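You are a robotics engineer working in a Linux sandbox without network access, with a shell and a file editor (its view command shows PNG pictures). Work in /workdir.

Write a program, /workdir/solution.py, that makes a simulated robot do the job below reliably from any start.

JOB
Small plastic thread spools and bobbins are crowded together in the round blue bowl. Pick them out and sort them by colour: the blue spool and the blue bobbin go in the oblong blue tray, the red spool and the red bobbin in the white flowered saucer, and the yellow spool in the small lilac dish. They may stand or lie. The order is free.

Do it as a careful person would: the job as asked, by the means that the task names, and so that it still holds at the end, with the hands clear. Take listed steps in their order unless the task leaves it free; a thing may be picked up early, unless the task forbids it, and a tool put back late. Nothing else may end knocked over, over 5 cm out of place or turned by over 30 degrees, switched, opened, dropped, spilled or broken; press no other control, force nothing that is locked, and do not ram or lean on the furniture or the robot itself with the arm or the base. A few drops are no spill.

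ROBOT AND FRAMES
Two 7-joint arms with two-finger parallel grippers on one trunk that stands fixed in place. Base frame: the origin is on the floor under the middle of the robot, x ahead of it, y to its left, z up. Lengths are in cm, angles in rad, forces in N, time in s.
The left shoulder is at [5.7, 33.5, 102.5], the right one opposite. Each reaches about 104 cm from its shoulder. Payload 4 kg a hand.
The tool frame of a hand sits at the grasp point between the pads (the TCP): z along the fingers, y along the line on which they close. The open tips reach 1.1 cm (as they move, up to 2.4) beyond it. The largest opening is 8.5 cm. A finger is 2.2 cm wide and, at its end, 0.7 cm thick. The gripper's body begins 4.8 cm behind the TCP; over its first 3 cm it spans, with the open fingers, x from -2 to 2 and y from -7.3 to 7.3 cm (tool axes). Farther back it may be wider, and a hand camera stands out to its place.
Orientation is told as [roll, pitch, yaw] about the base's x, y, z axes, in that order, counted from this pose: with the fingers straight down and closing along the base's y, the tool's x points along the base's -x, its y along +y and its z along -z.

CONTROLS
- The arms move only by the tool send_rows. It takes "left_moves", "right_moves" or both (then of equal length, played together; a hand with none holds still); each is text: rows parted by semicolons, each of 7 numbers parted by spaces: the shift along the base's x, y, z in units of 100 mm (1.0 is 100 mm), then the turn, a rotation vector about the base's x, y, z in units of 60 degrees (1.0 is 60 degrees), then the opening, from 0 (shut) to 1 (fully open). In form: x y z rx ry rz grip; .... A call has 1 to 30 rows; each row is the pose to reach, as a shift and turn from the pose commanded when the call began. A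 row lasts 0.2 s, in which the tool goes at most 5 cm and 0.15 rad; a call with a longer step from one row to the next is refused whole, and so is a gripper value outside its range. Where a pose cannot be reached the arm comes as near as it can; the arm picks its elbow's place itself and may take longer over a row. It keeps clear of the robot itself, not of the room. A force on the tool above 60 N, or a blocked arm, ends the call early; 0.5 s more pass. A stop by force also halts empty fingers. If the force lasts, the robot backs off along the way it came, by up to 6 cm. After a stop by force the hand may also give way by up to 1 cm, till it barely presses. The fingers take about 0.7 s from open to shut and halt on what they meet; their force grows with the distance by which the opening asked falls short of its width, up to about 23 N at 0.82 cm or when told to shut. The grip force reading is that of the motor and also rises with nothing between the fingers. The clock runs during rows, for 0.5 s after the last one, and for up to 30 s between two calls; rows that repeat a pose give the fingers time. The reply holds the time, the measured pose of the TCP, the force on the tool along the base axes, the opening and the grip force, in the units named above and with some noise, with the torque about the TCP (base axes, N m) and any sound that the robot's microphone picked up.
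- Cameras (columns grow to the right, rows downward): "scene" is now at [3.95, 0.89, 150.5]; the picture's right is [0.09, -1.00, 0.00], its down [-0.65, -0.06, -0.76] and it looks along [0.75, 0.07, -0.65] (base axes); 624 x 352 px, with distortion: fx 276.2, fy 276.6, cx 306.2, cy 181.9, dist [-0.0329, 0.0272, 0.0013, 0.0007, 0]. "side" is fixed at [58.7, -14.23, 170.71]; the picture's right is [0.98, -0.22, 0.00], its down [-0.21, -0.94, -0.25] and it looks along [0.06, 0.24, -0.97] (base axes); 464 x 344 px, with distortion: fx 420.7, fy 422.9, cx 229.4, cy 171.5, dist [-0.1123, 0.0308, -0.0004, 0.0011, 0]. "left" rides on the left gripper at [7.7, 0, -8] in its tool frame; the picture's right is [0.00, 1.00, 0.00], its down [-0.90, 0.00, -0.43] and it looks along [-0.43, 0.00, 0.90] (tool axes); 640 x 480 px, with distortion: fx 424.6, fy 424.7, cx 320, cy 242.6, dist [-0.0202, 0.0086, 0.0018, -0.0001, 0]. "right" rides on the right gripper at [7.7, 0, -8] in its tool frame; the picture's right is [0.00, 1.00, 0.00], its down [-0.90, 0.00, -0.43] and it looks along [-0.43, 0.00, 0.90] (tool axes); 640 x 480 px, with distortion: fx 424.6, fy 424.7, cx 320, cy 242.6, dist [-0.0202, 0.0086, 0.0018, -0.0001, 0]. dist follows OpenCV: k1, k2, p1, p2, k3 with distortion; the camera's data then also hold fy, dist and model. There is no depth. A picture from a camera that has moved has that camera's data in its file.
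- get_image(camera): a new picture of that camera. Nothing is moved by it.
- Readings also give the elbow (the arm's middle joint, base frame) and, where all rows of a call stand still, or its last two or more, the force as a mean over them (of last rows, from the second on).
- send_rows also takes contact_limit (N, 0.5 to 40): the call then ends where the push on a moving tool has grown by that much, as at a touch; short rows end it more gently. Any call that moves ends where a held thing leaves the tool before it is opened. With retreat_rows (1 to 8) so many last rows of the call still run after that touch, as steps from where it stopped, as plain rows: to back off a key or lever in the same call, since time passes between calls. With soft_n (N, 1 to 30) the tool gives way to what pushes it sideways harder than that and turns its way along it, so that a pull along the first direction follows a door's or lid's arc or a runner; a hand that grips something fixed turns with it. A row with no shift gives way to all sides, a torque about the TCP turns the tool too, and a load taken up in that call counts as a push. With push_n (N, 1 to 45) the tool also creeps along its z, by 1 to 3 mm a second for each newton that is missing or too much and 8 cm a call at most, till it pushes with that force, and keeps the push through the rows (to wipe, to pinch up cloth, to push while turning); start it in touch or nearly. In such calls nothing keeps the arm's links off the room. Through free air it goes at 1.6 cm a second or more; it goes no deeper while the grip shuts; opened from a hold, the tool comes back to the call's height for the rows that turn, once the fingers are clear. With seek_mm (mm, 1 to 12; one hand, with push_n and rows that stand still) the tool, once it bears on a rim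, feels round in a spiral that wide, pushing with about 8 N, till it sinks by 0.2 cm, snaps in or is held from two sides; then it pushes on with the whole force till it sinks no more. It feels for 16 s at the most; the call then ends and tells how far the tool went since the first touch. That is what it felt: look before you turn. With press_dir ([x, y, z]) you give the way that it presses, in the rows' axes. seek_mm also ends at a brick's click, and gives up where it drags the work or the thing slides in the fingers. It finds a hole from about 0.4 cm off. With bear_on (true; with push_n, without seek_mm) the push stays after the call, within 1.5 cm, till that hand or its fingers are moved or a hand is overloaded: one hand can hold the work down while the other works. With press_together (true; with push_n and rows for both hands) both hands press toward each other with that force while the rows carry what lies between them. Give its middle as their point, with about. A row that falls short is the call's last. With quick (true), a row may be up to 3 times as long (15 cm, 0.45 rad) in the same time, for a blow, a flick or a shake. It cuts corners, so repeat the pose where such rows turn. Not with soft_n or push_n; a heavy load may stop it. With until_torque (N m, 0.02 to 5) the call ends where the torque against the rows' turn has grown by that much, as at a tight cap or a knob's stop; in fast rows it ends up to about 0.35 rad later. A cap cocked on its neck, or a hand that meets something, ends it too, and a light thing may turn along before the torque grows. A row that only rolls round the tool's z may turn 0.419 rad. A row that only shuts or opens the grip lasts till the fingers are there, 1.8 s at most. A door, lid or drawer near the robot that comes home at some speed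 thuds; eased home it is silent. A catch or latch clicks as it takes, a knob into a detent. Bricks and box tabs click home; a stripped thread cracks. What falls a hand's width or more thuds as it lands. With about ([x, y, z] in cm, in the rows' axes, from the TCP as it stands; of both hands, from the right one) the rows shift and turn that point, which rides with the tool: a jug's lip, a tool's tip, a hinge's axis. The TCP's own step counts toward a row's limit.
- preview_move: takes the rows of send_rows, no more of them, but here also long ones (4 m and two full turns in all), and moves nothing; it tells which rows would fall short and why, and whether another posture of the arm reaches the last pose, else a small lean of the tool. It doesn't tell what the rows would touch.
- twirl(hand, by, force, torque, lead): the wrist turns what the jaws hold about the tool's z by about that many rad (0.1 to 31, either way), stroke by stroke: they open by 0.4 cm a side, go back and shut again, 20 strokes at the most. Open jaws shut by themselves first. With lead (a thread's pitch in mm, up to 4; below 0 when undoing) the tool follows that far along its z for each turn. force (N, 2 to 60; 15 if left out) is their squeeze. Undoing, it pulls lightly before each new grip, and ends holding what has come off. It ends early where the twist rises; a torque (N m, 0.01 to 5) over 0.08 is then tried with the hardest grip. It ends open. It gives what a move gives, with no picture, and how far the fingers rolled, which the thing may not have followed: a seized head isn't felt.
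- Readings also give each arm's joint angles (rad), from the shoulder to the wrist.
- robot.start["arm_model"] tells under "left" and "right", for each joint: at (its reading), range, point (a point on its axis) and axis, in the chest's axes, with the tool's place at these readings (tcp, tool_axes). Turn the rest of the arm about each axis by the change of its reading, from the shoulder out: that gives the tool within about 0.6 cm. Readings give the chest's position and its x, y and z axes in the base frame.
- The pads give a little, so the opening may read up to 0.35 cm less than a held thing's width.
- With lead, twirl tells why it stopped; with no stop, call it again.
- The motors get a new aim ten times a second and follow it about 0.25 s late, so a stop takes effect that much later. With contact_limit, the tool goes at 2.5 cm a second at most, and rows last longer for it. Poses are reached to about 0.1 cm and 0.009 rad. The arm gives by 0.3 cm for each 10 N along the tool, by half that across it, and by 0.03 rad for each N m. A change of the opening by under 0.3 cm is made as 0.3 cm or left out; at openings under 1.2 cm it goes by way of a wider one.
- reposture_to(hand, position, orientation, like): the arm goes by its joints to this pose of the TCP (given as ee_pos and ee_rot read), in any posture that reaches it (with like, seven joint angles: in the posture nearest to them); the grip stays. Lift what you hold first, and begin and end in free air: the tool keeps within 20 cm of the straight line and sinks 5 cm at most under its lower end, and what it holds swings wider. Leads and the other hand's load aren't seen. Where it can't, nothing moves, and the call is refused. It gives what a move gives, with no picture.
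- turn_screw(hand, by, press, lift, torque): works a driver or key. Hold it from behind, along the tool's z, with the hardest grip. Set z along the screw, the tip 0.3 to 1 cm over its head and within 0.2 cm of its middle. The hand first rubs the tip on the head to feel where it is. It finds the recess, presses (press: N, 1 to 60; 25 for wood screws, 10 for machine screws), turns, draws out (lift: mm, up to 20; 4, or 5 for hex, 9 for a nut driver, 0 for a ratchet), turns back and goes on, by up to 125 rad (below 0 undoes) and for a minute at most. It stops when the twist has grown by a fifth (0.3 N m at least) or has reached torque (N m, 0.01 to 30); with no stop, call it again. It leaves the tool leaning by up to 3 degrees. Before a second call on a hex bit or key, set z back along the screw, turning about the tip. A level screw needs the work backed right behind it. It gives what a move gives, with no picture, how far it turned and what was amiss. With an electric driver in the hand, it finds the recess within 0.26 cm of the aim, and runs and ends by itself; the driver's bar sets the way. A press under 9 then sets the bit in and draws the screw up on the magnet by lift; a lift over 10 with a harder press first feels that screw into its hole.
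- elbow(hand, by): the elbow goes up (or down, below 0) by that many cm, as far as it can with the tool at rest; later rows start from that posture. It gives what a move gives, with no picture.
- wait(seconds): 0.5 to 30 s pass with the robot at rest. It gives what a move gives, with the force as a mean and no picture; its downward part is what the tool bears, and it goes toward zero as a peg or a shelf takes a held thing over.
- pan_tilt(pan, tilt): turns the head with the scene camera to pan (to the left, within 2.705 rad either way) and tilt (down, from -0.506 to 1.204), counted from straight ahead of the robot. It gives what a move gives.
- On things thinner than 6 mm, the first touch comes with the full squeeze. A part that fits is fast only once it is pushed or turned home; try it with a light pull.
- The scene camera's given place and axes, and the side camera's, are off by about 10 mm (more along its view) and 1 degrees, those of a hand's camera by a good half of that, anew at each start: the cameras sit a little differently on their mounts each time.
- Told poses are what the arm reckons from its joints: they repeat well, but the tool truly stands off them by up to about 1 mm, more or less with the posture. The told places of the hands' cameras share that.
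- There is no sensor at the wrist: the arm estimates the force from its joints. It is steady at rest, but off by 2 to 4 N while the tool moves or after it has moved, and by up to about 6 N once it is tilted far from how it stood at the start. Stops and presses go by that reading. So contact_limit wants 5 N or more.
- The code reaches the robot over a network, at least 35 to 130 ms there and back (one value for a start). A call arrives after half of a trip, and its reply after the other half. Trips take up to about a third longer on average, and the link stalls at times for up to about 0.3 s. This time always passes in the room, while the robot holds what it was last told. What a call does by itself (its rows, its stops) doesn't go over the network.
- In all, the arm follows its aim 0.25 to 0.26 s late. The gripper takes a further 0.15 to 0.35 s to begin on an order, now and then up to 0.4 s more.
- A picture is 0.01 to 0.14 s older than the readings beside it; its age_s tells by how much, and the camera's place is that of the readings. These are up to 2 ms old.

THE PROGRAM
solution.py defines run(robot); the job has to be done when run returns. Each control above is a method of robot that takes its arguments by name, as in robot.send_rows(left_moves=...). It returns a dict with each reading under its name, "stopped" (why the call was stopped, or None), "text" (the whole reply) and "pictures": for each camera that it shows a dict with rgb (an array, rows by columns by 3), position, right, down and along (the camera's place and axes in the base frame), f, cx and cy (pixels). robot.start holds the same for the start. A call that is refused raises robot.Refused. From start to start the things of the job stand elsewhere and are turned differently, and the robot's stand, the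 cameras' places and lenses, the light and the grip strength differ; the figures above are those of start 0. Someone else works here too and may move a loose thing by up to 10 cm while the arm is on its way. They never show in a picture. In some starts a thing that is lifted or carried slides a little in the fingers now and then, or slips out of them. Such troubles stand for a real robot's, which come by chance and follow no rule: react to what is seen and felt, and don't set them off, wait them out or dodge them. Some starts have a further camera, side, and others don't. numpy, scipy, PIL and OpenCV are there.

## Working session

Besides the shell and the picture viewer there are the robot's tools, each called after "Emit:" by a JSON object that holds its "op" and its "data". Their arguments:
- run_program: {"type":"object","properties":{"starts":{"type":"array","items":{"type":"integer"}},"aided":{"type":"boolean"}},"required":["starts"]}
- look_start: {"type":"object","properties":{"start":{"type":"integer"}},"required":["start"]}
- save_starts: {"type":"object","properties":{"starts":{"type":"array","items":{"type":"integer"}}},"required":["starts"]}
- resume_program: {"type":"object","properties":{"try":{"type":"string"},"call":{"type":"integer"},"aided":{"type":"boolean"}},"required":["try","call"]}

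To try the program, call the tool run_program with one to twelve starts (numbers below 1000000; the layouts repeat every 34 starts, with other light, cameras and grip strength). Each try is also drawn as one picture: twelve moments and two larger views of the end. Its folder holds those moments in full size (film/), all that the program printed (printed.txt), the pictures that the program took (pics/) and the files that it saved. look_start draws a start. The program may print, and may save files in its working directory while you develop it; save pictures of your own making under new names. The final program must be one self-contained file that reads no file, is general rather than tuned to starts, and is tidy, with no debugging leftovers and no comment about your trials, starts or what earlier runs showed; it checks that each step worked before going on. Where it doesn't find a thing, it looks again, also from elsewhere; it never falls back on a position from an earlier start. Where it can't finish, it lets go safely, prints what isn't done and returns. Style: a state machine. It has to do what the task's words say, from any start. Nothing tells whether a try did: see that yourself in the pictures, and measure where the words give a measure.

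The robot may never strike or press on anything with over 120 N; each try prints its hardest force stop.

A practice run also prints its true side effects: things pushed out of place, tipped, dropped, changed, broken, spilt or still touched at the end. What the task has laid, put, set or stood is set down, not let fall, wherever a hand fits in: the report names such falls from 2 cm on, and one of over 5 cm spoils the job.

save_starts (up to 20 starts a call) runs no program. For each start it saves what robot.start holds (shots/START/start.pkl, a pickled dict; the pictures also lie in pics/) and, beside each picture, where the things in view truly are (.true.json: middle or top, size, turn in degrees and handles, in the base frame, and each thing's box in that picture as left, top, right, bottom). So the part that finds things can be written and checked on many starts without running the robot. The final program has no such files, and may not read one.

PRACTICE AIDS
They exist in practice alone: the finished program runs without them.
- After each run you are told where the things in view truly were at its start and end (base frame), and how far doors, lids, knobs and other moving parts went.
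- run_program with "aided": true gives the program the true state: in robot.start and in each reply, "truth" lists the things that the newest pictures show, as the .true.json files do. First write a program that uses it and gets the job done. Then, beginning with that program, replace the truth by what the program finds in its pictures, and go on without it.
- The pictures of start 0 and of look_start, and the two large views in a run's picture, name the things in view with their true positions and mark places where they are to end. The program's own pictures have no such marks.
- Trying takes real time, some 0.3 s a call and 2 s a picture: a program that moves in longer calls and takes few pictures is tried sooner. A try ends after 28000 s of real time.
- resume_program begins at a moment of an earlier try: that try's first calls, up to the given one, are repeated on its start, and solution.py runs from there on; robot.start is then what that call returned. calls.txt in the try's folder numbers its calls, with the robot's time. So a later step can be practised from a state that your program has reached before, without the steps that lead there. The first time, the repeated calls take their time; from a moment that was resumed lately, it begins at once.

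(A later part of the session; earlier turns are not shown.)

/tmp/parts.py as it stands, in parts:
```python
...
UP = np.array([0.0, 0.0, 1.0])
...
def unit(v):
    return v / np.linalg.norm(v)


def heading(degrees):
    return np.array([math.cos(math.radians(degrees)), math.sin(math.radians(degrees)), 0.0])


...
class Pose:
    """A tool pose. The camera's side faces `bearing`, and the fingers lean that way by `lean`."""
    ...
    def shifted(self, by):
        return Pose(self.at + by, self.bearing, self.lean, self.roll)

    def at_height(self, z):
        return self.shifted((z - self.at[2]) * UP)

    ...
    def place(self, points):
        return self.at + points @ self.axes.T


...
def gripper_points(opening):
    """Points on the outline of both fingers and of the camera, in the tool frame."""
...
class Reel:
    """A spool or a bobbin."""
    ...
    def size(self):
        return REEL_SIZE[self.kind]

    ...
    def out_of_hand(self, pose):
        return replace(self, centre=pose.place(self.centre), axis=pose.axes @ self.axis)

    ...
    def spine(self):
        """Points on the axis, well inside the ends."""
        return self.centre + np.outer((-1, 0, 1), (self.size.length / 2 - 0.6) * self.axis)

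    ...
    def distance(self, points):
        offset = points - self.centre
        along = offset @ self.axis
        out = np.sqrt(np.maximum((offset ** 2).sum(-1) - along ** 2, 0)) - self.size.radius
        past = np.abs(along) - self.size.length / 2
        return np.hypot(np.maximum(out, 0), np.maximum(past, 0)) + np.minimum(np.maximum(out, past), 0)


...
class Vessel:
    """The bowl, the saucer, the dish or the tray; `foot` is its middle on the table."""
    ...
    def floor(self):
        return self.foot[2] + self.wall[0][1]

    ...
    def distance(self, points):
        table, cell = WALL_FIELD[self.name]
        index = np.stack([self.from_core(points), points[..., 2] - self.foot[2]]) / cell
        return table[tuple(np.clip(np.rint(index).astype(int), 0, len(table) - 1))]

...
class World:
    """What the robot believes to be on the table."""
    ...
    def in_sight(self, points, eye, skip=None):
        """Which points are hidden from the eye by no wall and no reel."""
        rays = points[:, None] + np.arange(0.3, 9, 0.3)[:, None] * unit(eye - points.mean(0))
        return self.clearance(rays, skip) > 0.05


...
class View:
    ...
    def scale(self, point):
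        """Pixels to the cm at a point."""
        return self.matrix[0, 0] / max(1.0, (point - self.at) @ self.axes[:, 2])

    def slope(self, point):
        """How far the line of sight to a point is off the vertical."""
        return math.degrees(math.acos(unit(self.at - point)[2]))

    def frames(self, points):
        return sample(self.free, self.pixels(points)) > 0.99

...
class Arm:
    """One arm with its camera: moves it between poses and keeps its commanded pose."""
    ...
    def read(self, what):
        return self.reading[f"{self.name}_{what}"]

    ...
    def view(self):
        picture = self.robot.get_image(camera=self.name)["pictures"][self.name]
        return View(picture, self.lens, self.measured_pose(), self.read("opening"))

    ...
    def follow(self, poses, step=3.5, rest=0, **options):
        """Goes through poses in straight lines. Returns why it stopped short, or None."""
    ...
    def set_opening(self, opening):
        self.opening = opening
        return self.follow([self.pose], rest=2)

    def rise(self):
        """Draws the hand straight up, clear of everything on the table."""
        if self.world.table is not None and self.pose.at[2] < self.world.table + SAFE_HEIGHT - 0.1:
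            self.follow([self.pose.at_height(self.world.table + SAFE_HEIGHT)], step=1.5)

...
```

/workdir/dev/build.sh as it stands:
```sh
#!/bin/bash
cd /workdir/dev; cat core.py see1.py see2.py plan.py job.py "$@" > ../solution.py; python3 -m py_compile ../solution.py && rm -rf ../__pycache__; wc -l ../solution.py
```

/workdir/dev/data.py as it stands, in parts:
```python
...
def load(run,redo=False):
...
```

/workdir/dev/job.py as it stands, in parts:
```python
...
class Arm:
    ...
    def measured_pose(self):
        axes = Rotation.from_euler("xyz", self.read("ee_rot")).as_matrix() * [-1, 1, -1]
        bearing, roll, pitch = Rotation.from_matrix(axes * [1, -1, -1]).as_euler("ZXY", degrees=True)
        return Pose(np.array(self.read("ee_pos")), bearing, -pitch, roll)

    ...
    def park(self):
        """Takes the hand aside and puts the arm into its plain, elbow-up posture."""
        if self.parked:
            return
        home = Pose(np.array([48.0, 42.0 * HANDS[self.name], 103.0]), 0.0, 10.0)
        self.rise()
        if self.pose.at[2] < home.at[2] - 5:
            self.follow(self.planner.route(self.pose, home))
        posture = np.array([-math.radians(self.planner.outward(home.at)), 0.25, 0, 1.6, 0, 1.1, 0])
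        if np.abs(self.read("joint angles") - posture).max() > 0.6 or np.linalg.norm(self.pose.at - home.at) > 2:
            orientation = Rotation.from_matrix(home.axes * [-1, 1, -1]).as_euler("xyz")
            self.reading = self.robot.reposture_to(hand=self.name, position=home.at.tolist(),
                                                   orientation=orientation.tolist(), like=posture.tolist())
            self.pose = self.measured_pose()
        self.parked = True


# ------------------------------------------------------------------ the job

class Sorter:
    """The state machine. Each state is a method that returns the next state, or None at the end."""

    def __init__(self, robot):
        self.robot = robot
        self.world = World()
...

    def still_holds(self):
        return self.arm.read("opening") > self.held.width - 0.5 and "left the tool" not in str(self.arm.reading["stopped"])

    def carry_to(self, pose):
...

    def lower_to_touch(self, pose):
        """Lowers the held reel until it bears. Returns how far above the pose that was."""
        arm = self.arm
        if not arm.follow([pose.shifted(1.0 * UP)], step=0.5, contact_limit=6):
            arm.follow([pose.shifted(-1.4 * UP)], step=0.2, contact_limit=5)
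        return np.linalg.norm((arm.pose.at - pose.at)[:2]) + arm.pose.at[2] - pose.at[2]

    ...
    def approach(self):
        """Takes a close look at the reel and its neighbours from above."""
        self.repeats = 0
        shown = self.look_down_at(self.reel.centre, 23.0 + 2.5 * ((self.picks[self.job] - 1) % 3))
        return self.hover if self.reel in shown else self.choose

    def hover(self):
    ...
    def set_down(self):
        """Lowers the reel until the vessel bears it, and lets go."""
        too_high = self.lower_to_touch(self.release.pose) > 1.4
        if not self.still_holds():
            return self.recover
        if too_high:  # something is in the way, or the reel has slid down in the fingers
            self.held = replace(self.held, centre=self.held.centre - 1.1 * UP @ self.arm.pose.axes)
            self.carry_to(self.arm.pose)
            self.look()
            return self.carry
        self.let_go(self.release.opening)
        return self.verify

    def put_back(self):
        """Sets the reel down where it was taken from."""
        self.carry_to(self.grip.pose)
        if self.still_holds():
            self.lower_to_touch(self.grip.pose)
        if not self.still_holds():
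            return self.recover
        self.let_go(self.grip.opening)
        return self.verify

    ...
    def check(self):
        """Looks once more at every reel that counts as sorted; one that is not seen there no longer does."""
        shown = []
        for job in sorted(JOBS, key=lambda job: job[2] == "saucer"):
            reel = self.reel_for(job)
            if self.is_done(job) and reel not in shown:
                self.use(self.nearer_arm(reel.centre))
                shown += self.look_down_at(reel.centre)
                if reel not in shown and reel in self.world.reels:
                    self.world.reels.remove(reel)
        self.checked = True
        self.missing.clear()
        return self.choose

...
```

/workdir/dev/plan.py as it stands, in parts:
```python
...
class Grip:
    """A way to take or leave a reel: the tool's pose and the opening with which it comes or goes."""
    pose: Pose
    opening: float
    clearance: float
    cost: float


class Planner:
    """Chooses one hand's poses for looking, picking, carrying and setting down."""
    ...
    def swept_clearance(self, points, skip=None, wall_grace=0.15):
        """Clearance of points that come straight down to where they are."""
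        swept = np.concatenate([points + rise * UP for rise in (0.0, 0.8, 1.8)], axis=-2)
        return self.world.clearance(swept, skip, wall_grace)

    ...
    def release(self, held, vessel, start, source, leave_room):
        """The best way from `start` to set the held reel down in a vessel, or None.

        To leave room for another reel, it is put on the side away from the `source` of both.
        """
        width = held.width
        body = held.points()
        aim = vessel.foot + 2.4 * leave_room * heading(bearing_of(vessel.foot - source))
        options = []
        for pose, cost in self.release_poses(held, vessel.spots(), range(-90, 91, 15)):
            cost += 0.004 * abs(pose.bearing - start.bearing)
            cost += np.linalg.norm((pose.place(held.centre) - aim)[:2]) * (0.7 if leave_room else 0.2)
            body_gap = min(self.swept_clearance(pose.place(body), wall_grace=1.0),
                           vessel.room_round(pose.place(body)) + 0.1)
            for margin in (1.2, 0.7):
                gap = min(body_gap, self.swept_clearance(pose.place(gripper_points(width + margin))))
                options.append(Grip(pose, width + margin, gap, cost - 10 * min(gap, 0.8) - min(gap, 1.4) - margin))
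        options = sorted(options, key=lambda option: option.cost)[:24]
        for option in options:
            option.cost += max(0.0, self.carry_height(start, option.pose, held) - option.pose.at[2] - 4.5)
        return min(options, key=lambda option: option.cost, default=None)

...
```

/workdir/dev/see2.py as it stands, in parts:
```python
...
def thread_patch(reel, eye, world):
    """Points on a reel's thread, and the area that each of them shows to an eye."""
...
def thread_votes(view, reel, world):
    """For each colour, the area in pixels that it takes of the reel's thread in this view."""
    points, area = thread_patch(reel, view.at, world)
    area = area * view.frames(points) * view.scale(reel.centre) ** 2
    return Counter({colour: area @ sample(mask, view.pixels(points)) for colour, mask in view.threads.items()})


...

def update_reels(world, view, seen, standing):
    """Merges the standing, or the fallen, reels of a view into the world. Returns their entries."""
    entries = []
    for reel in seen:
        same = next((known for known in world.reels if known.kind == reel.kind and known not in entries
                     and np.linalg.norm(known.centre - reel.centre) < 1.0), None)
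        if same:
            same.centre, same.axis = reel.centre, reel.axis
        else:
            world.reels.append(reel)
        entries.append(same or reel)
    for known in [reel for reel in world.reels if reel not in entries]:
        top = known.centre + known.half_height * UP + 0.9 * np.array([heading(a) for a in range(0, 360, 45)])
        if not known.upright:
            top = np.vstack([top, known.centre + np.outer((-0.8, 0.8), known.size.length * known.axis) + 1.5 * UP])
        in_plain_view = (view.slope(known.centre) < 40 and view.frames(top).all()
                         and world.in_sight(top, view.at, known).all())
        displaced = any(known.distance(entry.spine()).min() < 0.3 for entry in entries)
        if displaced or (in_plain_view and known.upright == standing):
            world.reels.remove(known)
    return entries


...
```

```bash
cd /workdir; sed -n 200,285p runs/012_start32/trace.txt | grep -v cpu | sed -e 's/ q \[[^]]*\]//' | cut -c1-260;  echo; sed -n 373,425p runs/012_start33/trace.txt | grep -v cpu | sed -e 's/ q \[[^]]*\]//' | cut -c1-260; cat /tmp/show.py /tmp/mont.py
```

```text
      H [-0.55 -0.    1.75] [-0.5  -0.    0.87] {'yellow': 5825}
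carry ('spool', 'yellow', 'dish') right
    153.8 send right pos [80.46, -7.33, 83.95] open 2.67 F [0.0, 0.1, 0.9]  
    155.4 send right pos [80.46, -7.33, 83.95] open 3.67 F [-0.3, -0.4, 0.4]  
    156.1 send right pos [80.56, -7.32, 84.48] open 3.67 F [-0.2, 0.3, -1.0]  
    157.9 send right pos [80.49, -7.36, 84.41] open 0.0 F [-0.8, 0.6, -1.5]  
DROP ('spool', 'yellow', 'dish') t=0.41
      W b blue [71.5, -6.9, 75.9] | b red [71.5, -3.7, 75.9] | s blue [79.7, -26.4, 76.4] ax[-0.94, -0.35, 0.0] | s red [77.4, 19.9, 78.3]
      V bowl [73.96, -5.25, 74.94] 0 | saucer [77.54, 18.09, 74.94] 0 | dish [87.09, -10.14, 74.94] 0 | tray [79.21, -25.16, 74.94] 107
      R [77.15 20.04 80.71] b-11 l25 o3.9 c1.75
      H [-0.55 -0.    1.75] [-0.5  -0.    0.87] {'yellow': 5825}
recover ('spool', 'yellow', 'dish') right
    159.4 send right pos [77.13, -8.55, 91.42] open 8.53 F [-1.1, -0.8, -0.5]  
    pic 27
      W b blue [71.5, -6.9, 75.9] | b red [71.5, -3.7, 75.9] | s blue [79.7, -26.4, 76.4] ax[-0.94, -0.35, 0.0] | s red [77.4, 19.9, 78.3] | s green [87.5, 4.7, 77.7] | s yellow [81.6, -12.1, 76.9] ax[-0.95, -0.09, -0.29]
      V bowl [73.99, -5.28, 74.94] 0 | saucer [77.54, 18.09, 74.94] 0 | dish [87.19, -10.12, 74.94] 0 | tray [79.21, -25.16, 74.94] 107
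choose ('spool', 'yellow', 'dish') right
approach ('spool', 'yellow', 'dish') right
    161.9 send right pos [78.11, -13.13, 89.91] open 8.53 F [-0.4, 0.3, -1.0]  
    pic 28
      W b blue [71.5, -6.9, 75.9] | b red [71.5, -3.7, 75.9] | s blue [79.7, -26.4, 76.4] ax[-0.94, -0.35, 0.0] | s red [77.4, 19.9, 78.3] | s green [87.5, 4.7, 77.7] | s yellow [81.6, -12.1, 76.9] ax[-0.95, -0.11, -0.29]
      V bowl [74.02, -5.28, 74.94] 0 | saucer [77.54, 18.09, 74.94] 0 | dish [87.2, -10.11, 74.94] 0 | tray [79.27, -25.16, 74.94] 108
hover ('spool', 'yellow', 'dish') right
    164.9 send right pos [81.16, -11.83, 84.43] open 4.21 F [-0.8, 0.3, -2.2]  
    pic 29
      W b blue [71.5, -6.9, 75.9] | b red [71.5, -3.7, 75.9] | s blue [79.7, -26.4, 76.4] ax[-0.94, -0.35, 0.0] | s red [77.4, 19.9, 78.3] | s green [87.5, 4.7, 77.7] | s yellow [81.5, -12.1, 76.9] ax[-0.95, -0.11, -0.29]
      V bowl [74.02, -5.28, 74.94] 0 | saucer [77.54, 18.09, 74.94] 0 | dish [87.21, -10.11, 74.94] 0 | tray [79.27, -25.16, 74.94] 108
      G [ 81.13 -11.81  78.  ] b7 l35 r-0 o4.2 c0.20
descend ('spool', 'yellow', 'dish') right
    169.0 send right pos [81.14, -11.78, 77.94] open 4.21 F [-1.9, 0.7, 0.4]  
grasp ('spool', 'yellow', 'dish') right
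    170.5 send right pos [81.11, -11.82, 78.04] open 2.48 F [-1.8, 0.2, 0.0]  
      H [-0.29  0.    1.09] [0.95 0.   0.31] {'yellow': 12444}
lift ('spool', 'yellow', 'dish') right
    172.1 send right pos [81.06, -11.84, 82.61] open 2.48 F [-1.5, 0.2, -1.3]  
    pic 30
      W b blue [71.5, -6.9, 75.9] | b red [71.5, -3.7, 75.9] | s blue [79.7, -26.4, 76.4] ax[-0.94, -0.35, 0.0] | s red [77.4, 19.9, 78.3] | s green [87.5, 4.7, 77.7]
      V bowl [74.02, -5.28, 74.94] 0 | saucer [77.54, 18.09, 74.94] 0 | dish [87.27, -10.05, 74.94] 0 | tray [79.27, -25.16, 74.94] 108
      H [-0.29  0.    1.09] [0.95 0.   0.31] {'yellow': 21359}
carry ('spool', 'yellow', 'dish') right
    174.2 send right pos [87.01, -10.13, 82.58] open 2.48 F [-0.9, 0.2, -0.5]  
    pic 31
      W b blue [71.5, -6.9, 75.9] | b red [71.5, -3.7, 75.9] | s blue [79.7, -26.4, 76.4] ax[-0.94, -0.35, 0.0] | s red [77.4, 19.9, 78.3] | s green [87.5, 4.7, 77.7]
      V bowl [74.02, -5.28, 74.94] 0 | saucer [77.54, 18.09, 74.94] 0 | dish [87.27, -10.05, 74.94] 0 | tray [79.27, -25.16, 74.94] 108
      R [ 86.99 -10.13  78.22] b16 l30 o3.9 c-0.26
      H [-0.29  0.    1.09] [0.95 0.   0.31] {'yellow': 30160}
set_down ('spool', 'yellow', 'dish') right
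    176.4 send right pos [86.93, -10.17, 79.18] open 2.48 F [-0.6, 0.4, 0.9]  
    179.1 send right pos [87.05, -10.12, 78.27] open 2.48 F [-1.0, -0.1, -0.2] stopped in row 11 (right hand): the force on the tool changed by as much as was asked; the commanded pose now lies on the row's line, as far along as  
    180.6 send right pos [86.95, -10.16, 78.24] open 3.83 F [-1.1, 0.3, -1.3]  
    182.3 send right pos [87.0, -10.16, 84.34] open 3.83 F [-1.0, -0.5, -1.3]  
verify ('spool', 'yellow', 'dish') right
    184.2 send right pos [83.82, -11.07, 87.42] open 8.53 F [-0.7, -0.2, 0.8]  
    pic 32
      W b blue [71.5, -6.9, 75.9] | b red [71.5, -3.7, 75.9] | s blue [79.7, -26.4, 76.4] ax[-0.94, -0.35, 0.0] | s red [77.4, 19.9, 78.3] | s green [87.5, 4.7, 77.7]
      V bowl [74.02, -5.28, 74.94] 0 | saucer [77.54, 18.09, 74.94] 0 | tray [79.27, -25.16, 74.94] 108 | dish [82.35, -10.4, 74.94] 0
choose ('spool', 'yellow', 'dish') right
search ('spool', 'yellow', 'dish') right
    186.0 send right pos [80.37, -12.04, 94.44] open 8.53 F [-1.2, -0.7, 0.0]  
    pic 33
      W b blue [71.5, -6.8, 75.9] | b red [71.5, -3.7, 75.9] | s blue [79.7, -26.4, 76.4] ax[-0.94, -0.35, 0.0] | s red [77.4, 19.9, 78.3] | s green [87.5, 4.7, 77.7]
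      V bowl [74.0, -5.25, 74.94] 0 | saucer [77.54, 18.09, 74.94] 0 | tray [79.27, -25.16, 74.94] 108 | dish [82.37, -10.36, 74.94] 0
choose ('spool', 'yellow', 'dish') right
search ('spool', 'yellow', 'dish') right
    187.7 send right pos [82.5, -6.52, 94.43] open 8.53 F [-0.6, -0.7, -1.4]  
    pic 34
      W b blue [71.5, -6.9, 75.9] | b red [71.5, -3.6, 75.9] | s blue [79.7, -26.4, 76.4] ax[-0.94, -0.35, 0.0] | s red [77.4, 19.9, 78.3] | s green [87.5, 4.7, 77.7] | s yellow [96.6, -0.4, 76.2] ax[-0.58, 0.81, 0.0]
      V bowl [74.0, -5.25, 74.94] 0 | saucer [77.54, 18.09, 74.94] 0 | tray [79.27, -25.16, 74.94] 108 | dish [82.37, -10.36, 74.94] 0
choose ('spool', 'yellow', 'dish') right
    192.8 send right pos [47.86, -42.04, 102.96] open 8.53 F [0.8, 0.0, 0.0]  

search ('bobbin', 'blue', 'tray') right
    275.5 send right pos [67.29, -24.51, 94.44] open 8.53 F [-2.4, -0.7, -0.1]  
    pic 44
      W s green [82.5, 4.7, 77.7] | s red [70.3, 22.5, 78.3] | s blue [70.2, -8.1, 76.6] ax[-0.88, -0.47, 0.0] | b red [70.1, 18.6, 76.1] | b blue [74.5, -23.2, 75.7] | s yellow [81.9, -10.3, 78.1]
      V bowl [68.78, -5.32, 74.94] 0 | dish [82.02, -10.19, 74.94] 0 | tray [74.03, -21.81, 74.94] 155 | saucer [70.28, 20.55, 74.94] 0
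choose ('bobbin', 'blue', 'tray') right
approach ('spool', 'blue', 'tray') right
    278.5 send right pos [66.76, -9.52, 89.88] open 8.53 F [-1.2, -0.9, 0.6]  
    pic 45
      W s green [82.5, 4.7, 77.7] | s red [70.3, 22.5, 78.3] | s blue [70.2, -8.2, 76.6] ax[-0.88, -0.47, 0.0] | b red [70.1, 18.6, 76.1] | b blue [74.5, -23.3, 75.7] | s yellow [81.9, -10.3, 78.1]
      V bowl [68.8, -5.32, 74.94] 0 | dish [82.05, -10.21, 74.94] 0 | tray [74.04, -21.93, 74.94] 155 | saucer [70.28, 20.55, 74.94] 0
hover ('spool', 'blue', 'tray') right
    281.9 send right pos [69.89, -7.66, 84.41] open 3.63 F [-2.5, 0.4, -1.6]  
    pic 46
      W s green [82.5, 4.7, 77.7] | s red [70.3, 22.5, 78.3] | b red [70.1, 18.6, 76.1] | b blue [74.5, -23.3, 75.7] | s yellow [81.9, -10.3, 78.1]
      V bowl [68.8, -5.32, 74.94] 0 | dish [82.05, -10.21, 74.94] 0 | tray [74.04, -21.93, 74.94] 155 | saucer [70.28, 20.55, 74.94] 0
      G [67.05 -7.27 77.97] b-40 l0 r0 o2.6 c0.31
choose ('spool', 'blue', 'tray') right
search ('spool', 'blue', 'tray') right
    284.6 send right pos [66.53, -9.0, 94.46] open 8.53 F [-2.0, -0.1, -0.8]  
    pic 47
      W s green [82.5, 4.7, 77.7] | s red [70.3, 22.5, 78.3] | b red [70.1, 18.6, 76.1] | b blue [74.5, -23.3, 75.7] | s yellow [81.9, -10.3, 78.1] | s blue [70.3, -8.2, 76.6] ax[-0.88, -0.48, 0.0]
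      V bowl [68.82, -5.32, 74.94] 0 | dish [82.06, -10.21, 74.94] 0 | tray [74.05, -21.92, 74.94] 155 | saucer [70.28, 20.55, 74.94] 0
choose ('spool', 'blue', 'tray') right
approach ('spool', 'blue', 'tray') right
    286.9 send right pos [66.85, -9.57, 92.43] open 8.53 F [-3.5, 0.5, -0.7]  
    pic 48
      W s green [82.5, 4.7, 77.7] | s red [70.3, 22.5, 78.3] | b red [70.1, 18.6, 76.1] | b blue [74.5, -23.3, 75.7] | s yellow [81.9, -10.3, 78.1] | s blue [70.3, -8.2, 76.6] ax[-0.88, -0.48, 0.0]
      V bowl [68.8, -5.31, 74.94] 0 | dish [82.05, -10.21, 74.94] 0 | tray [74.05, -21.93, 74.94] 155 | saucer [70.28, 20.55, 74.94] 0
hover ('spool', 'blue', 'tray') right
    290.3 send right pos [69.89, -7.7, 84.4] open 3.69 F [-1.3, -0.8, 1.4]  
    pic 49
      W s green [82.5, 4.7, 77.7] | s red [70.3, 22.5, 78.3] | b red [70.1, 18.6, 76.1] | b blue [74.5, -23.3, 75.7] | s yellow [81.9, -10.3, 78.1]
      V bowl [68.8, -5.31, 74.94] 0 | dish [82.05, -10.21, 74.94] 0 | tray [74.05, -21.93, 74.94] 155 | saucer [70.28, 20.55, 74.94] 0
      G [67.05 -7.27 77.97] b-40 l0 r0 o2.6 c0.31
choose ('spool', 'blue', 'tray') right
search ('spool', 'blue', 'tray') right
    293.0 send right pos [66.54, -9.0, 94.45] open 8.53 F [-1.2, -0.4, -2.1]  
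    pic 50
      W s green [82.5, 4.7, 77.7] | s red [70.3, 22.5, 78.3] | b red [70.1, 18.6, 76.1] | b blue [74.5, -23.3, 75.7] | s yellow [81.9, -10.3, 78.1] | s blue [70.2, -8.2, 76.6] ax[-0.89, -0.46, 0.0]
      V bowl [68.8, -5.33, 74.94] 0 | dish [82.03, -10.22, 74.94] 0 | tray [74.04, -21.94, 74.94] 155 | saucer [70.28, 20.55, 74.94] 0
choose ('spool', 'blue', 'tray') right
exec(open('/workdir/dev/data.py').read())
ims=[]
for a in sys.argv[1:]:
    run,i=a.split(':'); L,lens,z=load3('/workdir/runs/'+run); e=L[int(i)]; v=mkview(e,lens[e['hand']]); W=true_world(L,z)
    if e['held']: v.paint(v.free,Reel(*e['held']).out_of_hand(v.tool).points(),14)
    S=standing_reels(v,W); W.reels=list(S); F=fallen_reels(v,W)
    im=np.clip(v.rgb*(0.6+0.4*v.free[...,None]),0,255).astype(np.uint8)
    for r in S:
        for p in v.pixels(face_outline(r,r.size.radius)[0]): cv2.circle(im,tuple(map(int,p)),1,(255,0,255),-1)
    for r in F:
        for p in v.pixels(thread_outline(r,v.at)[0]): cv2.circle(im,tuple(map(int,p)),1,(0,255,0),-1)
    cv2.putText(im,a,(5,20),0,.6,(255,255,0),2); ims.append(im)
while len(ims)%3: ims.append(ims[0]*0)
cv2.imwrite('/tmp/v/m.png',np.vstack([np.hstack(ims[i:i+3]) for i in range(0,len(ims),3)])[...,::-1])
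exec(open('/workdir/dev/data.py').read())
run=sys.argv[1]; L=pickle.load(open(run+'/log.pkl','rb'))
print([(i,e['hand'][0],e['tag']) for i,e in enumerate(L)])
idx=[int(a) for a in sys.argv[2:]]
ims=[L[i]['pic']['rgb'].copy() for i in idx]
for i,im in zip(idx,ims): cv2.putText(im,f"{i} {L[i]['hand']} {L[i]['tag']}",(5,20),0,.7,(255,255,0),2)
while len(ims)%3: ims.append(ims[0]*0)
cv2.imwrite('/tmp/v/m.png',np.vstack([np.hstack(ims[i:i+3]) for i in range(0,len(ims),3)])[...,::-1])
```

```bash
cd /workdir; python3 /tmp/show.py 012_start32:30 012_start32:31 012_start32:32 012_start33:45 012_start33:46 012_start33:49; cat dev/data.py
```

```text
import pickle,os,sys,glob,time
src=''.join(open('/workdir/dev/'+f).read() for f in os.environ.get('PARTS','core.py see1.py see2.py plan.py job.py').split() if os.path.exists('/workdir/dev/'+f))
open('/tmp/parts.py','w').write(src)
exec(compile(src,'/tmp/parts.py','exec'))
np.set_printoptions(precision=2,suppress=True,linewidth=200)
NAMES={'button bowl':'bowl','flowered saucer':'saucer','lilac dish':'dish','bobbin tray':'tray'}
def mkview(e,lens):
    return View(e['pic'],lens,Pose(**e['pose']),e['opening'])
def load(run,redo=False):
    L=pickle.load(open(run+'/log.pkl','rb')); f='/tmp/'+os.path.basename(run)+'.cal2'
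    if redo or not os.path.exists(f):
        lens={h:Lens() for h in HANDS}; t=time.time()
        vs=[mkview(e,lens[e['hand']]) for e in L if e['tag'] in('survey','cal')]
        z0=table_height(vs[0],vs[1]); t1=time.time()-t
        z=calibrate(vs,np.array([68,0,z0]))
        print(run,round(z0,1),z and round(z,2),[(np.degrees(l.mount[:3]),l.mount[3:],l.gain) for l in lens.values()],round(t1,1),round(time.time()-t-t1,1))
        pickle.dump(({h:l.__dict__ for h,l in lens.items()},z),open(f,'wb'))
    C,z=pickle.load(open(f,'rb'))
    return L,{h:Lens(**c) for h,c in C.items()},z
def true_world(L,z):
    W=World(z)
    for e in L:
        for t in e['truth']:
            if t['name'] in NAMES and 'centre' in t and NAMES[t['name']] not in W.vessels:
                n=NAMES[t['name']]; W.vessels[n]=Vessel(n,np.r_[t['centre'][:2],z],t['yaw']+90)
    return W
def true_reels(e): return [(t['name'].split()[1],np.array(t['centre']),t) for t in e['truth'] if t['name'] in('thread spool','wound bobbin') and 'centre' in t]
def load3(run):
    L=pickle.load(open(run+'/log.pkl','rb')); C,z=pickle.load(open(run+'/cal.pkl','rb'))
    return L,{h:Lens(**c) for h,c in C.items()},z
```

View /tmp/v/m.png

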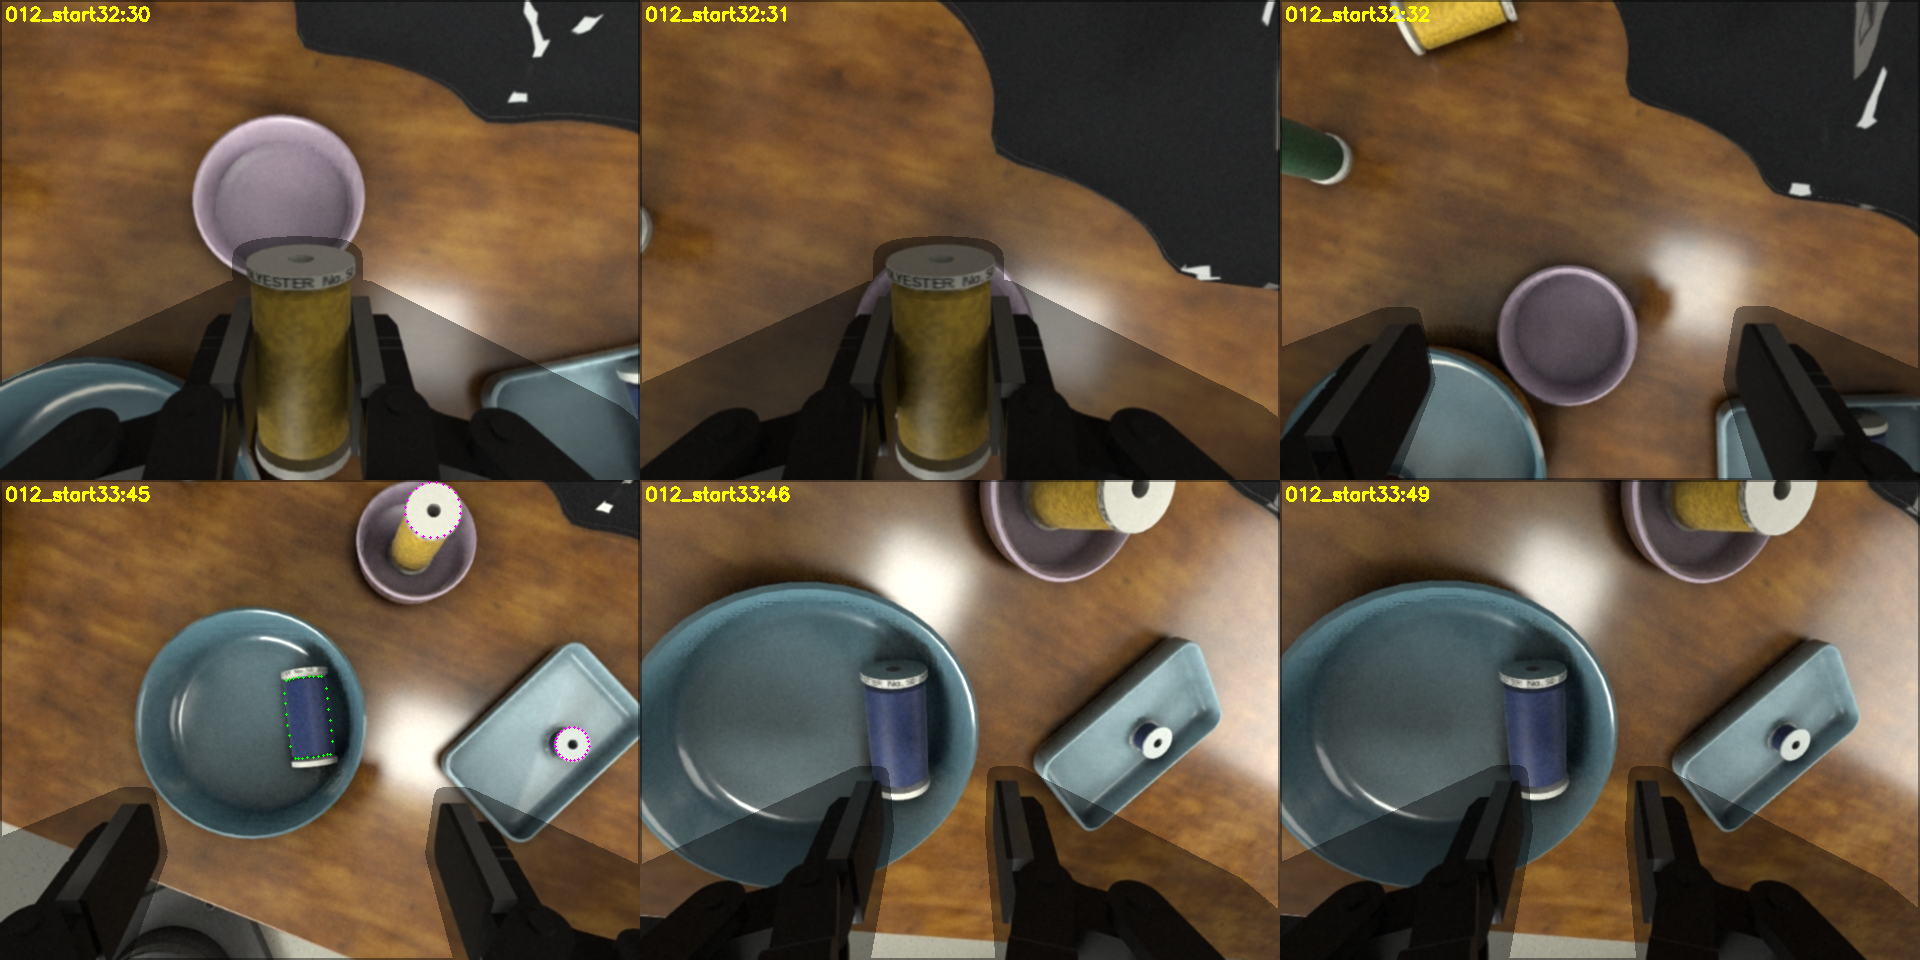

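```bash
cd /workdir; for r in runs/01[012]_*; do python3 - $r <<'E'
import sys,re
L=open(sys.argv[1]+'/trace.txt').read().split('\n')
for i,l in enumerate(L):
    if l.startswith("set_down ('spool', 'yellow'"):
        R=[x for x in L[i-5:i] if x.strip().startswith(('R ','H '))]
        ax=re.findall(r'\[([^\]]*)\]',R[-1])[1].split()
        if abs(float(ax[2]))<0.7:
            print(sys.argv[1],[x.strip()[:60] for x in R])
            for x in L[i+1:i+5]: print('    ',re.sub(r' q \[[^\]]*\]','',x)[:110])
            for x in L[i+5:i+14]:
                if x.strip().startswith('W '): print('    ',[p for p in x.split('|') if 'yellow' in p])
                if x.strip().startswith('V '): print('    ',[p for p in x.split('|') if 'dish' in p])
E
done; python3 - <<'E'
import json
for t in json.load(open('/workdir/shots/32/pics/000_scene.true.json')) if 1 else []:
    print(t) if isinstance(t,dict) and 'dish' in t.get('name','') else None
E
```

```text
runs/012_start32 ['R [ 86.99 -10.13  78.22] b16 l30 o3.9 c-0.26', "H [-0.29  0.    1.09] [0.95 0.   0.31] {'yellow': 30160}"]
         176.4 send right pos [86.93, -10.17, 79.18] open 2.48 F [-0.6, 0.4, 0.9]  
         179.1 send right pos [87.05, -10.12, 78.27] open 2.48 F [-1.0, -0.1, -0.2] stopped in row 11 (right hand):
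         180.6 send right pos [86.95, -10.16, 78.24] open 3.83 F [-1.1, 0.3, -1.3]  
         182.3 send right pos [87.0, -10.16, 84.34] open 3.83 F [-1.0, -0.5, -1.3]  
     []
     [' dish [82.35, -10.4, 74.94] 0']
```

```bash
cd /workdir; awk '$2>170 && $2<185' runs/012_start32/calls.txt; cat > dev/e4.py <<'E'


def run(robot):
    W = World(74.94); arm = Arm(robot, 'right', W); arm.opening = 0.0
    print(arm.pose)
    p = arm.pose
    for z in (80.2, 79.8, 79.5, 79.3, 79.1, 78.9, 78.7, 78.5):
        arm.follow([p.at_height(z)], step=0.5, rest=3)
        print(z, arm.read('ee_pos'), arm.read('wrist_force'))
        if z == ZR: break
    arm.view()
    arm.set_opening(3.9); arm.view(); arm.rise(); arm.opening = 8.5
    arm.follow([Pose(np.array([84, -10, 88.]), p.bearing, 30)], rest=3); arm.view()
ZR = 78.5
E
dev/build.sh e4.py
```

```text
91 170.5 s send_rows
92 172.1 s send_rows
93 172.1 s get_image
94 174.2 s send_rows
95 174.3 s get_image
96 176.4 s send_rows
97 179.1 s send_rows
98 180.6 s send_rows
99 182.3 s send_rows
100 184.2 s send_rows
101 184.2 s get_image
1412 ../solution.py
```

Emit:
{"op": "resume_program", "data": {"try": "012_start32", "call": 95, "aided": true}}

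```text
start 32: the program ran to its end; ended at 190 s after 14 calls; force stops 0; side effects: lilac dish was pushed out of place; picture: runs/014_start32/film.png
truly, at the start (base frame, cm): thread spool middle [74.4, -7.9, 78.1], turned -90.0 degrees; bobbin tray top [79.3, -25.1, 75.2], turned 18.0 degrees; thread spool middle [74.4, -2.5, 78.1], turned -90.0 degrees; pin saucer top [77.5, 18.2, 75.6], turned -110.0 degrees; thread spool middle [76.7, -5.2, 78.1], turned -90.0 degrees; lilac dish top [87.0, -10.2, 75.4], turned -90.0 degrees; wound bobbin middle [71.5, -6.8, 76.0], turned -90.0 degrees; wound bobbin middle [71.5, -3.6, 76.0], turned -90.0 degrees; flowered saucer middle [77.5, 18.2, 76.4], turned -110.0 degrees; button bowl middle [74.0, -5.2, 76.7], turned -90.0 degrees; thread spool middle [87.5, 4.8, 77.7], turned -90.0 degrees
truly, at the end (base frame, cm): thread spool middle [79.7, -26.3, 76.6], turned -69.0 degrees; bobbin tray top [79.2, -25.1, 75.2], turned 18.0 degrees; thread spool middle [77.4, 20.0, 78.4], turned -40.0 degrees; pin saucer top [77.5, 18.2, 75.6], turned -110.0 degrees; thread spool middle [82.7, 7.4, 76.2], turned -164.0 degrees; lilac dish top [83.6, -6.4, 75.4], turned -93.0 degrees; wound bobbin middle [71.5, -6.8, 76.0], turned -90.0 degrees; wound bobbin middle [71.5, -3.6, 76.0], turned -90.0 degrees; lilac dish middle [83.6, -6.4, 76.1], turned -93.0 degrees; button bowl middle [74.0, -5.2, 76.7], turned -90.0 degrees; thread spool middle [88.3, 5.7, 77.7], turned -92.0 degrees; bobbin tray middle [79.2, -25.1, 75.8], turned 18.0 degrees; flowered saucer middle [77.5, 18.2, 76.4], turned -110.0 degrees; lint roller middle [95.0, 32.0, 77.6], turned -87.0 degrees; glitter tulle skirt middle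 [121.7, -35.6, 79.4], its own corners [[92.8, -23.6, 75.4], [125.9, -7.1, 75.1], [126.4, -7.1, 75.2], [93.0, -23.5, 75.6]], 47% lying open
Pose(at=array([ 87.01, -10.13,  82.59]), bearing=np.float64(16.019637710687924), lean=np.float64(29.908446433630875), roll=np.float64(-0.0993306609357289))
80.2 [87.0, -10.17, 80.22] [-1.0, 1.0, 0.4]
79.8 [87.05, -10.17, 79.76] [-0.6, 0.3, 0.0]
79.5 [86.98, -10.2, 79.47] [-0.6, 0.3, -1.2]
79.3 [86.98, -10.19, 79.26] [0.0, 0.6, -0.5]
79.1 [86.99, -10.16, 79.06] [0.2, 0.3, -0.3]
78.9 [86.98, -10.18, 78.88] [-0.1, 0.1, 0.1]
78.7 [86.98, -10.17, 78.69] [-0.1, -0.1, 0.0]
78.5 [86.99, -10.16, 78.5] [-0.1, 0.1, -0.1]
```

```bash
cd /workdir; ls runs/014_start32/pics runs/014_start32/film; python3 - <<'E'
import cv2,glob,numpy as np
f=sorted(glob.glob('/workdir/runs/014_start32/pics/*right.png'))[-3:]
cv2.imwrite('/tmp/v/m.png',np.hstack([cv2.imread(x) for x in f]))
E
```

```text
runs/014_start32/film:
00_0s.png
01_14s.png
02_37s.png
03_50s.png
04_67s.png
05_81s.png
06_102s.png
07_116s.png
08_130s.png
09_146s.png
10_174s.png
11_190s.png

runs/014_start32/pics:
119_right.json
119_right.png
129_right.json
129_right.png
131_right.json
131_right.png
134_right.json
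134_right.png
```

View /tmp/v/m.png

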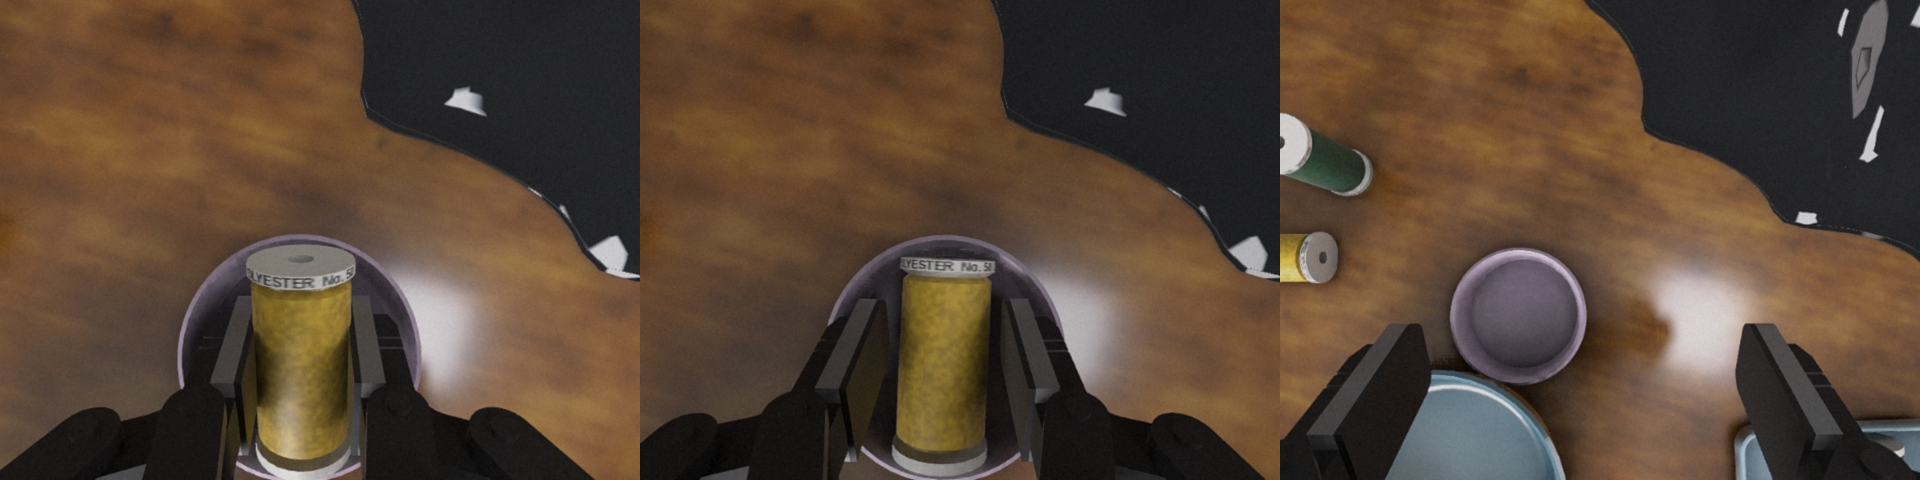

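```bash
cd /workdir/dev; python3 - <<'E'
import re
def sub(f,a,b):
    s=open(f).read(); assert s.count(a)==1,(f,a,s.count(a)); open(f,'w').write(s.replace(a,b))

# --- gone test
sub('see2.py','''def update_reels(world, view, seen, standing):''','''def would_show(view, world, reel):
    """Whether a view that has not found a reel thereby proves that it has left its place."""
    if view.slope(reel.centre) > 40:
        return False
    if reel.upright:
        top = reel.centre + reel.half_height * UP + 0.9 * np.array([heading(a) for a in range(0, 360, 45)])
        return view.frames(top).all() and world.in_sight(top, view.at, reel).all()
    points, area = thread_patch(reel, view.at, world)
    in_view = area @ view.frames(points)
    coloured = thread_votes(view, reel, world)[reel.colour] / view.scale(reel.centre) ** 2
    return in_view > reel.size.thread_radius * reel.size.thread_length and coloured < 0.4 * in_view


def update_reels(world, view, seen, standing):''')
sub('see2.py','''        top = known.centre + known.half_height * UP + 0.9 * np.array([heading(a) for a in range(0, 360, 45)])
        if not known.upright:
            top = np.vstack([top, known.centre + np.outer((-0.8, 0.8), known.size.length * known.axis) + 1.5 * UP])
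        in_plain_view = (view.slope(known.centre) < 40 and view.frames(top).all()
                         and world.in_sight(top, view.at, known).all())
        displaced = any(known.distance(entry.spine()).min() < 0.3 for entry in entries)
        if displaced or (in_plain_view and known.upright == standing):
''','''        displaced = any(known.distance(entry.spine()).min() < 0.3 for entry in entries)
        if displaced or (known.upright == standing and would_show(view, world, known)):
''')

# --- release
sub('plan.py','''    clearance: float
    cost: float
''','''    clearance: float
    cost: float
    leeway: float = 1.4  # by which the tool may go lower to feel for the floor
''')
sub('plan.py','''            for margin in (1.2, 0.7):
                gap = min(body_gap, self.swept_clearance(pose.place(gripper_points(width + margin))))
                options.append(Grip(pose, width + margin, gap, cost - 10 * min(gap, 0.8) - min(gap, 1.4) - margin))
''','''            for margin, short in ways:
                stop = pose.shifted(short * UP)
                finger_gap = self.swept_clearance(stop.place(gripper_points(width + margin)))
                gap = min(body_gap, finger_gap)
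                merit = 10 * min(gap, 0.8) + min(gap, 1.4) + 30 * min(finger_gap - 0.3, 0) + margin - 8 * short
                options.append(Grip(stop, width + margin, gap, cost - merit, 0.0 if short else 1.4))
''')
sub('plan.py','''        To leave room for another reel, it is put on the side away from the `source` of both.
        """
        width = held.width
        body = held.points()
''','''        To leave room for another reel, it is put on the side away from the `source` of both.
        Where opening fingers would jam between the walls, they stop a little short of the floor.
        """
        width = held.width
        body = held.points()
        ways = [(1.2, 0.0), (0.7, 0.0)] + [(0.6, short) for short in (0.4, 0.8, 1.2) if vessel.name == "dish"]
''')

# --- job
sub('job.py','''    def lower_to_touch(self, pose):
        """Lowers the held reel until it bears. Returns how far above the pose that was."""
        arm = self.arm
        if not arm.follow([pose.shifted(1.0 * UP)], step=0.5, contact_limit=6):
            arm.follow([pose.shifted(-1.4 * UP)], step=0.2, contact_limit=5)
''','''    def lower_to_touch(self, grip):
        """Lowers the held reel until it bears. Returns how far above the grip's pose that was."""
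        arm, pose = self.arm, grip.pose
        if not arm.follow([pose.shifted(1.0 * UP)], step=0.5, contact_limit=6):
            arm.follow([pose.shifted(-grip.leeway * UP)], step=0.2, contact_limit=5)
''')
sub('job.py','self.lower_to_touch(self.release.pose)','self.lower_to_touch(self.release)')
sub('job.py','self.lower_to_touch(self.grip.pose)','self.lower_to_touch(self.grip)')
sub('job.py','''        if np.abs(self.read("joint angles") - posture).max() > 0.6 or np.linalg.norm(self.pose.at - home.at) > 2:
            orientation = Rotation.from_matrix(home.axes * [-1, 1, -1]).as_euler("xyz")
            self.reading = self.robot.reposture_to(hand=self.name, position=home.at.tolist(),
                                                   orientation=orientation.tolist(), like=posture.tolist())
            self.pose = self.measured_pose()
        self.parked = True
''','''        orientation = Rotation.from_matrix(home.axes * [-1, 1, -1]).as_euler("xyz")
        for _ in range(5):
            off_posture = np.abs(self.read("joint angles") - posture).max() > 0.6
            if not off_posture and np.linalg.norm(self.pose.at - home.at) < 2:
                break
            try:
                self.reading = self.robot.reposture_to(hand=self.name, position=home.at.tolist(),
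                                                       orientation=orientation.tolist(), like=posture.tolist())
                self.pose = self.measured_pose()
                break
            except self.robot.Refused:
                self.follow([self.pose.shifted((home.at - self.pose.at) / 2)])
        self.parked = True
''')
sub('job.py','''        return self.hover if self.reel in shown else self.choose
''','''        return self.hover if self.confirm(self.reel, shown) else self.choose
''')
sub('job.py','''                if reel not in shown and reel in self.world.reels:
                    self.world.reels.remove(reel)
''','''                self.confirm(reel, shown)
''')
sub('job.py','''    def still_holds(self):
        return self.arm.read("opening") > self.held.width - 0.5 and "left the tool" not in str(self.arm.reading["stopped"])
''','''    def confirm(self, reel, shown):
        """Whether a close look has shown a reel; if not, the reel is struck out, to be searched for anew."""
        if reel not in shown and reel in self.world.reels:
            self.world.reels.remove(reel)
        return reel in shown

    def still_holds(self):
        slipped_out = "left the tool" in str(self.arm.reading["stopped"])
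        return self.arm.read("opening") > self.held.width - 0.5 and not slipped_out
''')
E
cat > /tmp/t_rel.py <<'E'
exec(open('/workdir/dev/data.py').read())
W=World(74.94); W.vessels['dish']=Vessel('dish',np.array([87.27,-10.05,74.94]))
P=Planner(W,np.array([5.7,-33.5,102.5]))
for c,a in (([-0.29,0,1.09],[0.95,0,0.31]),([0,0,1.1],[1,0,0.0]),([0,0,0.9],[.82,0,-0.57]),([-0.55,0,1.75],[-0.5,0,0.87])):
    held=Reel('spool',np.array(c),unit(np.array(a)))
    t=time.time(); r=P.release(held,W.vessels['dish'],Pose(np.array([81,-11.8,82.6]),7,35),np.array([81,-11.8,78]),False)
    print(r, time.time()-t)
    if r: print('  fingers',P.swept_clearance(r.pose.place(gripper_points(r.opening)),wall_grace=0), held.out_of_hand(r.pose).centre,held.out_of_hand(r.pose).axis)
E
python3 /tmp/t_rel.py
```

```text
Grip(pose=Pose(at=array([ 86.99, -10.13,  78.62]), bearing=16.03905122107441, lean=np.float64(30.072322148959486), roll=0), opening=3.3000000000000003, clearance=np.float64(-0.26221636741288423), cost=np.float64(10.320536246426023), leeway=0.0) 0.031000375747680664
  fingers 0.05 [ 87.27 -10.05  77.53] [0.94 0.27 0.21]
None 0.0045206546783447266
None 0.004465341567993164
Grip(pose=Pose(at=array([ 86.89, -10.16,  79.88]), bearing=16.03905122107441, lean=29.88652694042403, roll=0), opening=3.4000000000000004, clearance=np.float64(0.8), cost=np.float64(-9.463843795115702), leeway=1.4) 0.012962102890014648
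  fingers 0.65 [ 87.27 -10.05  78.09] [-0. -0. -1.]
```

```bash
cd /workdir; sed -i -e 's/for z in (80.2.*/for z in (79.6, 78.62):/' -e 's/set_opening(3.9)/set_opening(3.3)/' dev/e4.py; dev/build.sh e4.py
```

```text
1439 ../solution.py
```

Emit:
{"op": "resume_program", "data": {"try": "012_start32", "call": 95, "aided": true}}

```text
start 32: the program ran to its end; ended at 183 s after 8 calls; force stops 0; side effects: none; picture: runs/015_start32/film.png
truly, at the start (base frame, cm): thread spool middle [74.4, -7.9, 78.1], turned -90.0 degrees; bobbin tray top [79.3, -25.1, 75.2], turned 18.0 degrees; thread spool middle [74.4, -2.5, 78.1], turned -90.0 degrees; pin saucer top [77.5, 18.2, 75.6], turned -110.0 degrees; thread spool middle [76.7, -5.2, 78.1], turned -90.0 degrees; lilac dish top [87.0, -10.2, 75.4], turned -90.0 degrees; wound bobbin middle [71.5, -6.8, 76.0], turned -90.0 degrees; wound bobbin middle [71.5, -3.6, 76.0], turned -90.0 degrees; flowered saucer middle [77.5, 18.2, 76.4], turned -110.0 degrees; button bowl middle [74.0, -5.2, 76.7], turned -90.0 degrees; thread spool middle [87.5, 4.8, 77.7], turned -90.0 degrees
truly, at the end (base frame, cm): thread spool middle [79.7, -26.3, 76.6], turned -69.0 degrees; bobbin tray top [79.2, -25.1, 75.2], turned 18.0 degrees; thread spool middle [77.4, 20.0, 78.4], turned -40.0 degrees; pin saucer top [77.5, 18.2, 75.6], turned -110.0 degrees; thread spool middle [87.3, -10.1, 76.9], turned -73.0 degrees; lilac dish top [87.3, -10.1, 75.4], turned -92.0 degrees; wound bobbin middle [71.5, -6.8, 76.0], turned -90.0 degrees; wound bobbin middle [71.5, -3.6, 76.0], turned -90.0 degrees; lilac dish middle [87.3, -10.1, 76.1], turned -92.0 degrees; button bowl middle [74.0, -5.2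, 76.7], turned -90.0 degrees; thread spool middle [87.5, 4.8, 77.7], turned -90.0 degrees; bobbin tray middle [79.2, -25.1, 75.8], turned 18.0 degrees; flowered saucer middle [77.5, 18.2, 76.4], turned -110.0 degrees; lint roller middle [95.0, 32.0, 77.6], turned -87.0 degrees; glitter tulle skirt middle [121.7, -35.6, 79.4], its own corners [[92.8, -23.6, 75.4], [125.9, -7.1, 75.1], [126.4, -7.1, 75.2], [93.0, -23.5, 75.6]], 47% lying open
Pose(at=array([ 87.  , -10.13,  82.6 ]), bearing=np.float64(16.019637710687924), lean=np.float64(29.908446433630875), roll=np.float64(-0.0993306609357289))
79.6 [87.0, -10.15, 79.57] [-0.7, 0.5, 0.5]
78.62 [86.97, -10.17, 78.61] [-0.6, 0.6, 0.2]
```

```bash
cd /workdir; python3 - <<'E'
import cv2,glob,numpy as np
f=sorted(glob.glob('/workdir/runs/015_start32/pics/*right.png'))[-3:]
cv2.imwrite('/tmp/v/m.png',np.hstack([cv2.imread(x) for x in f]))
E
```

```text
(no output)
```

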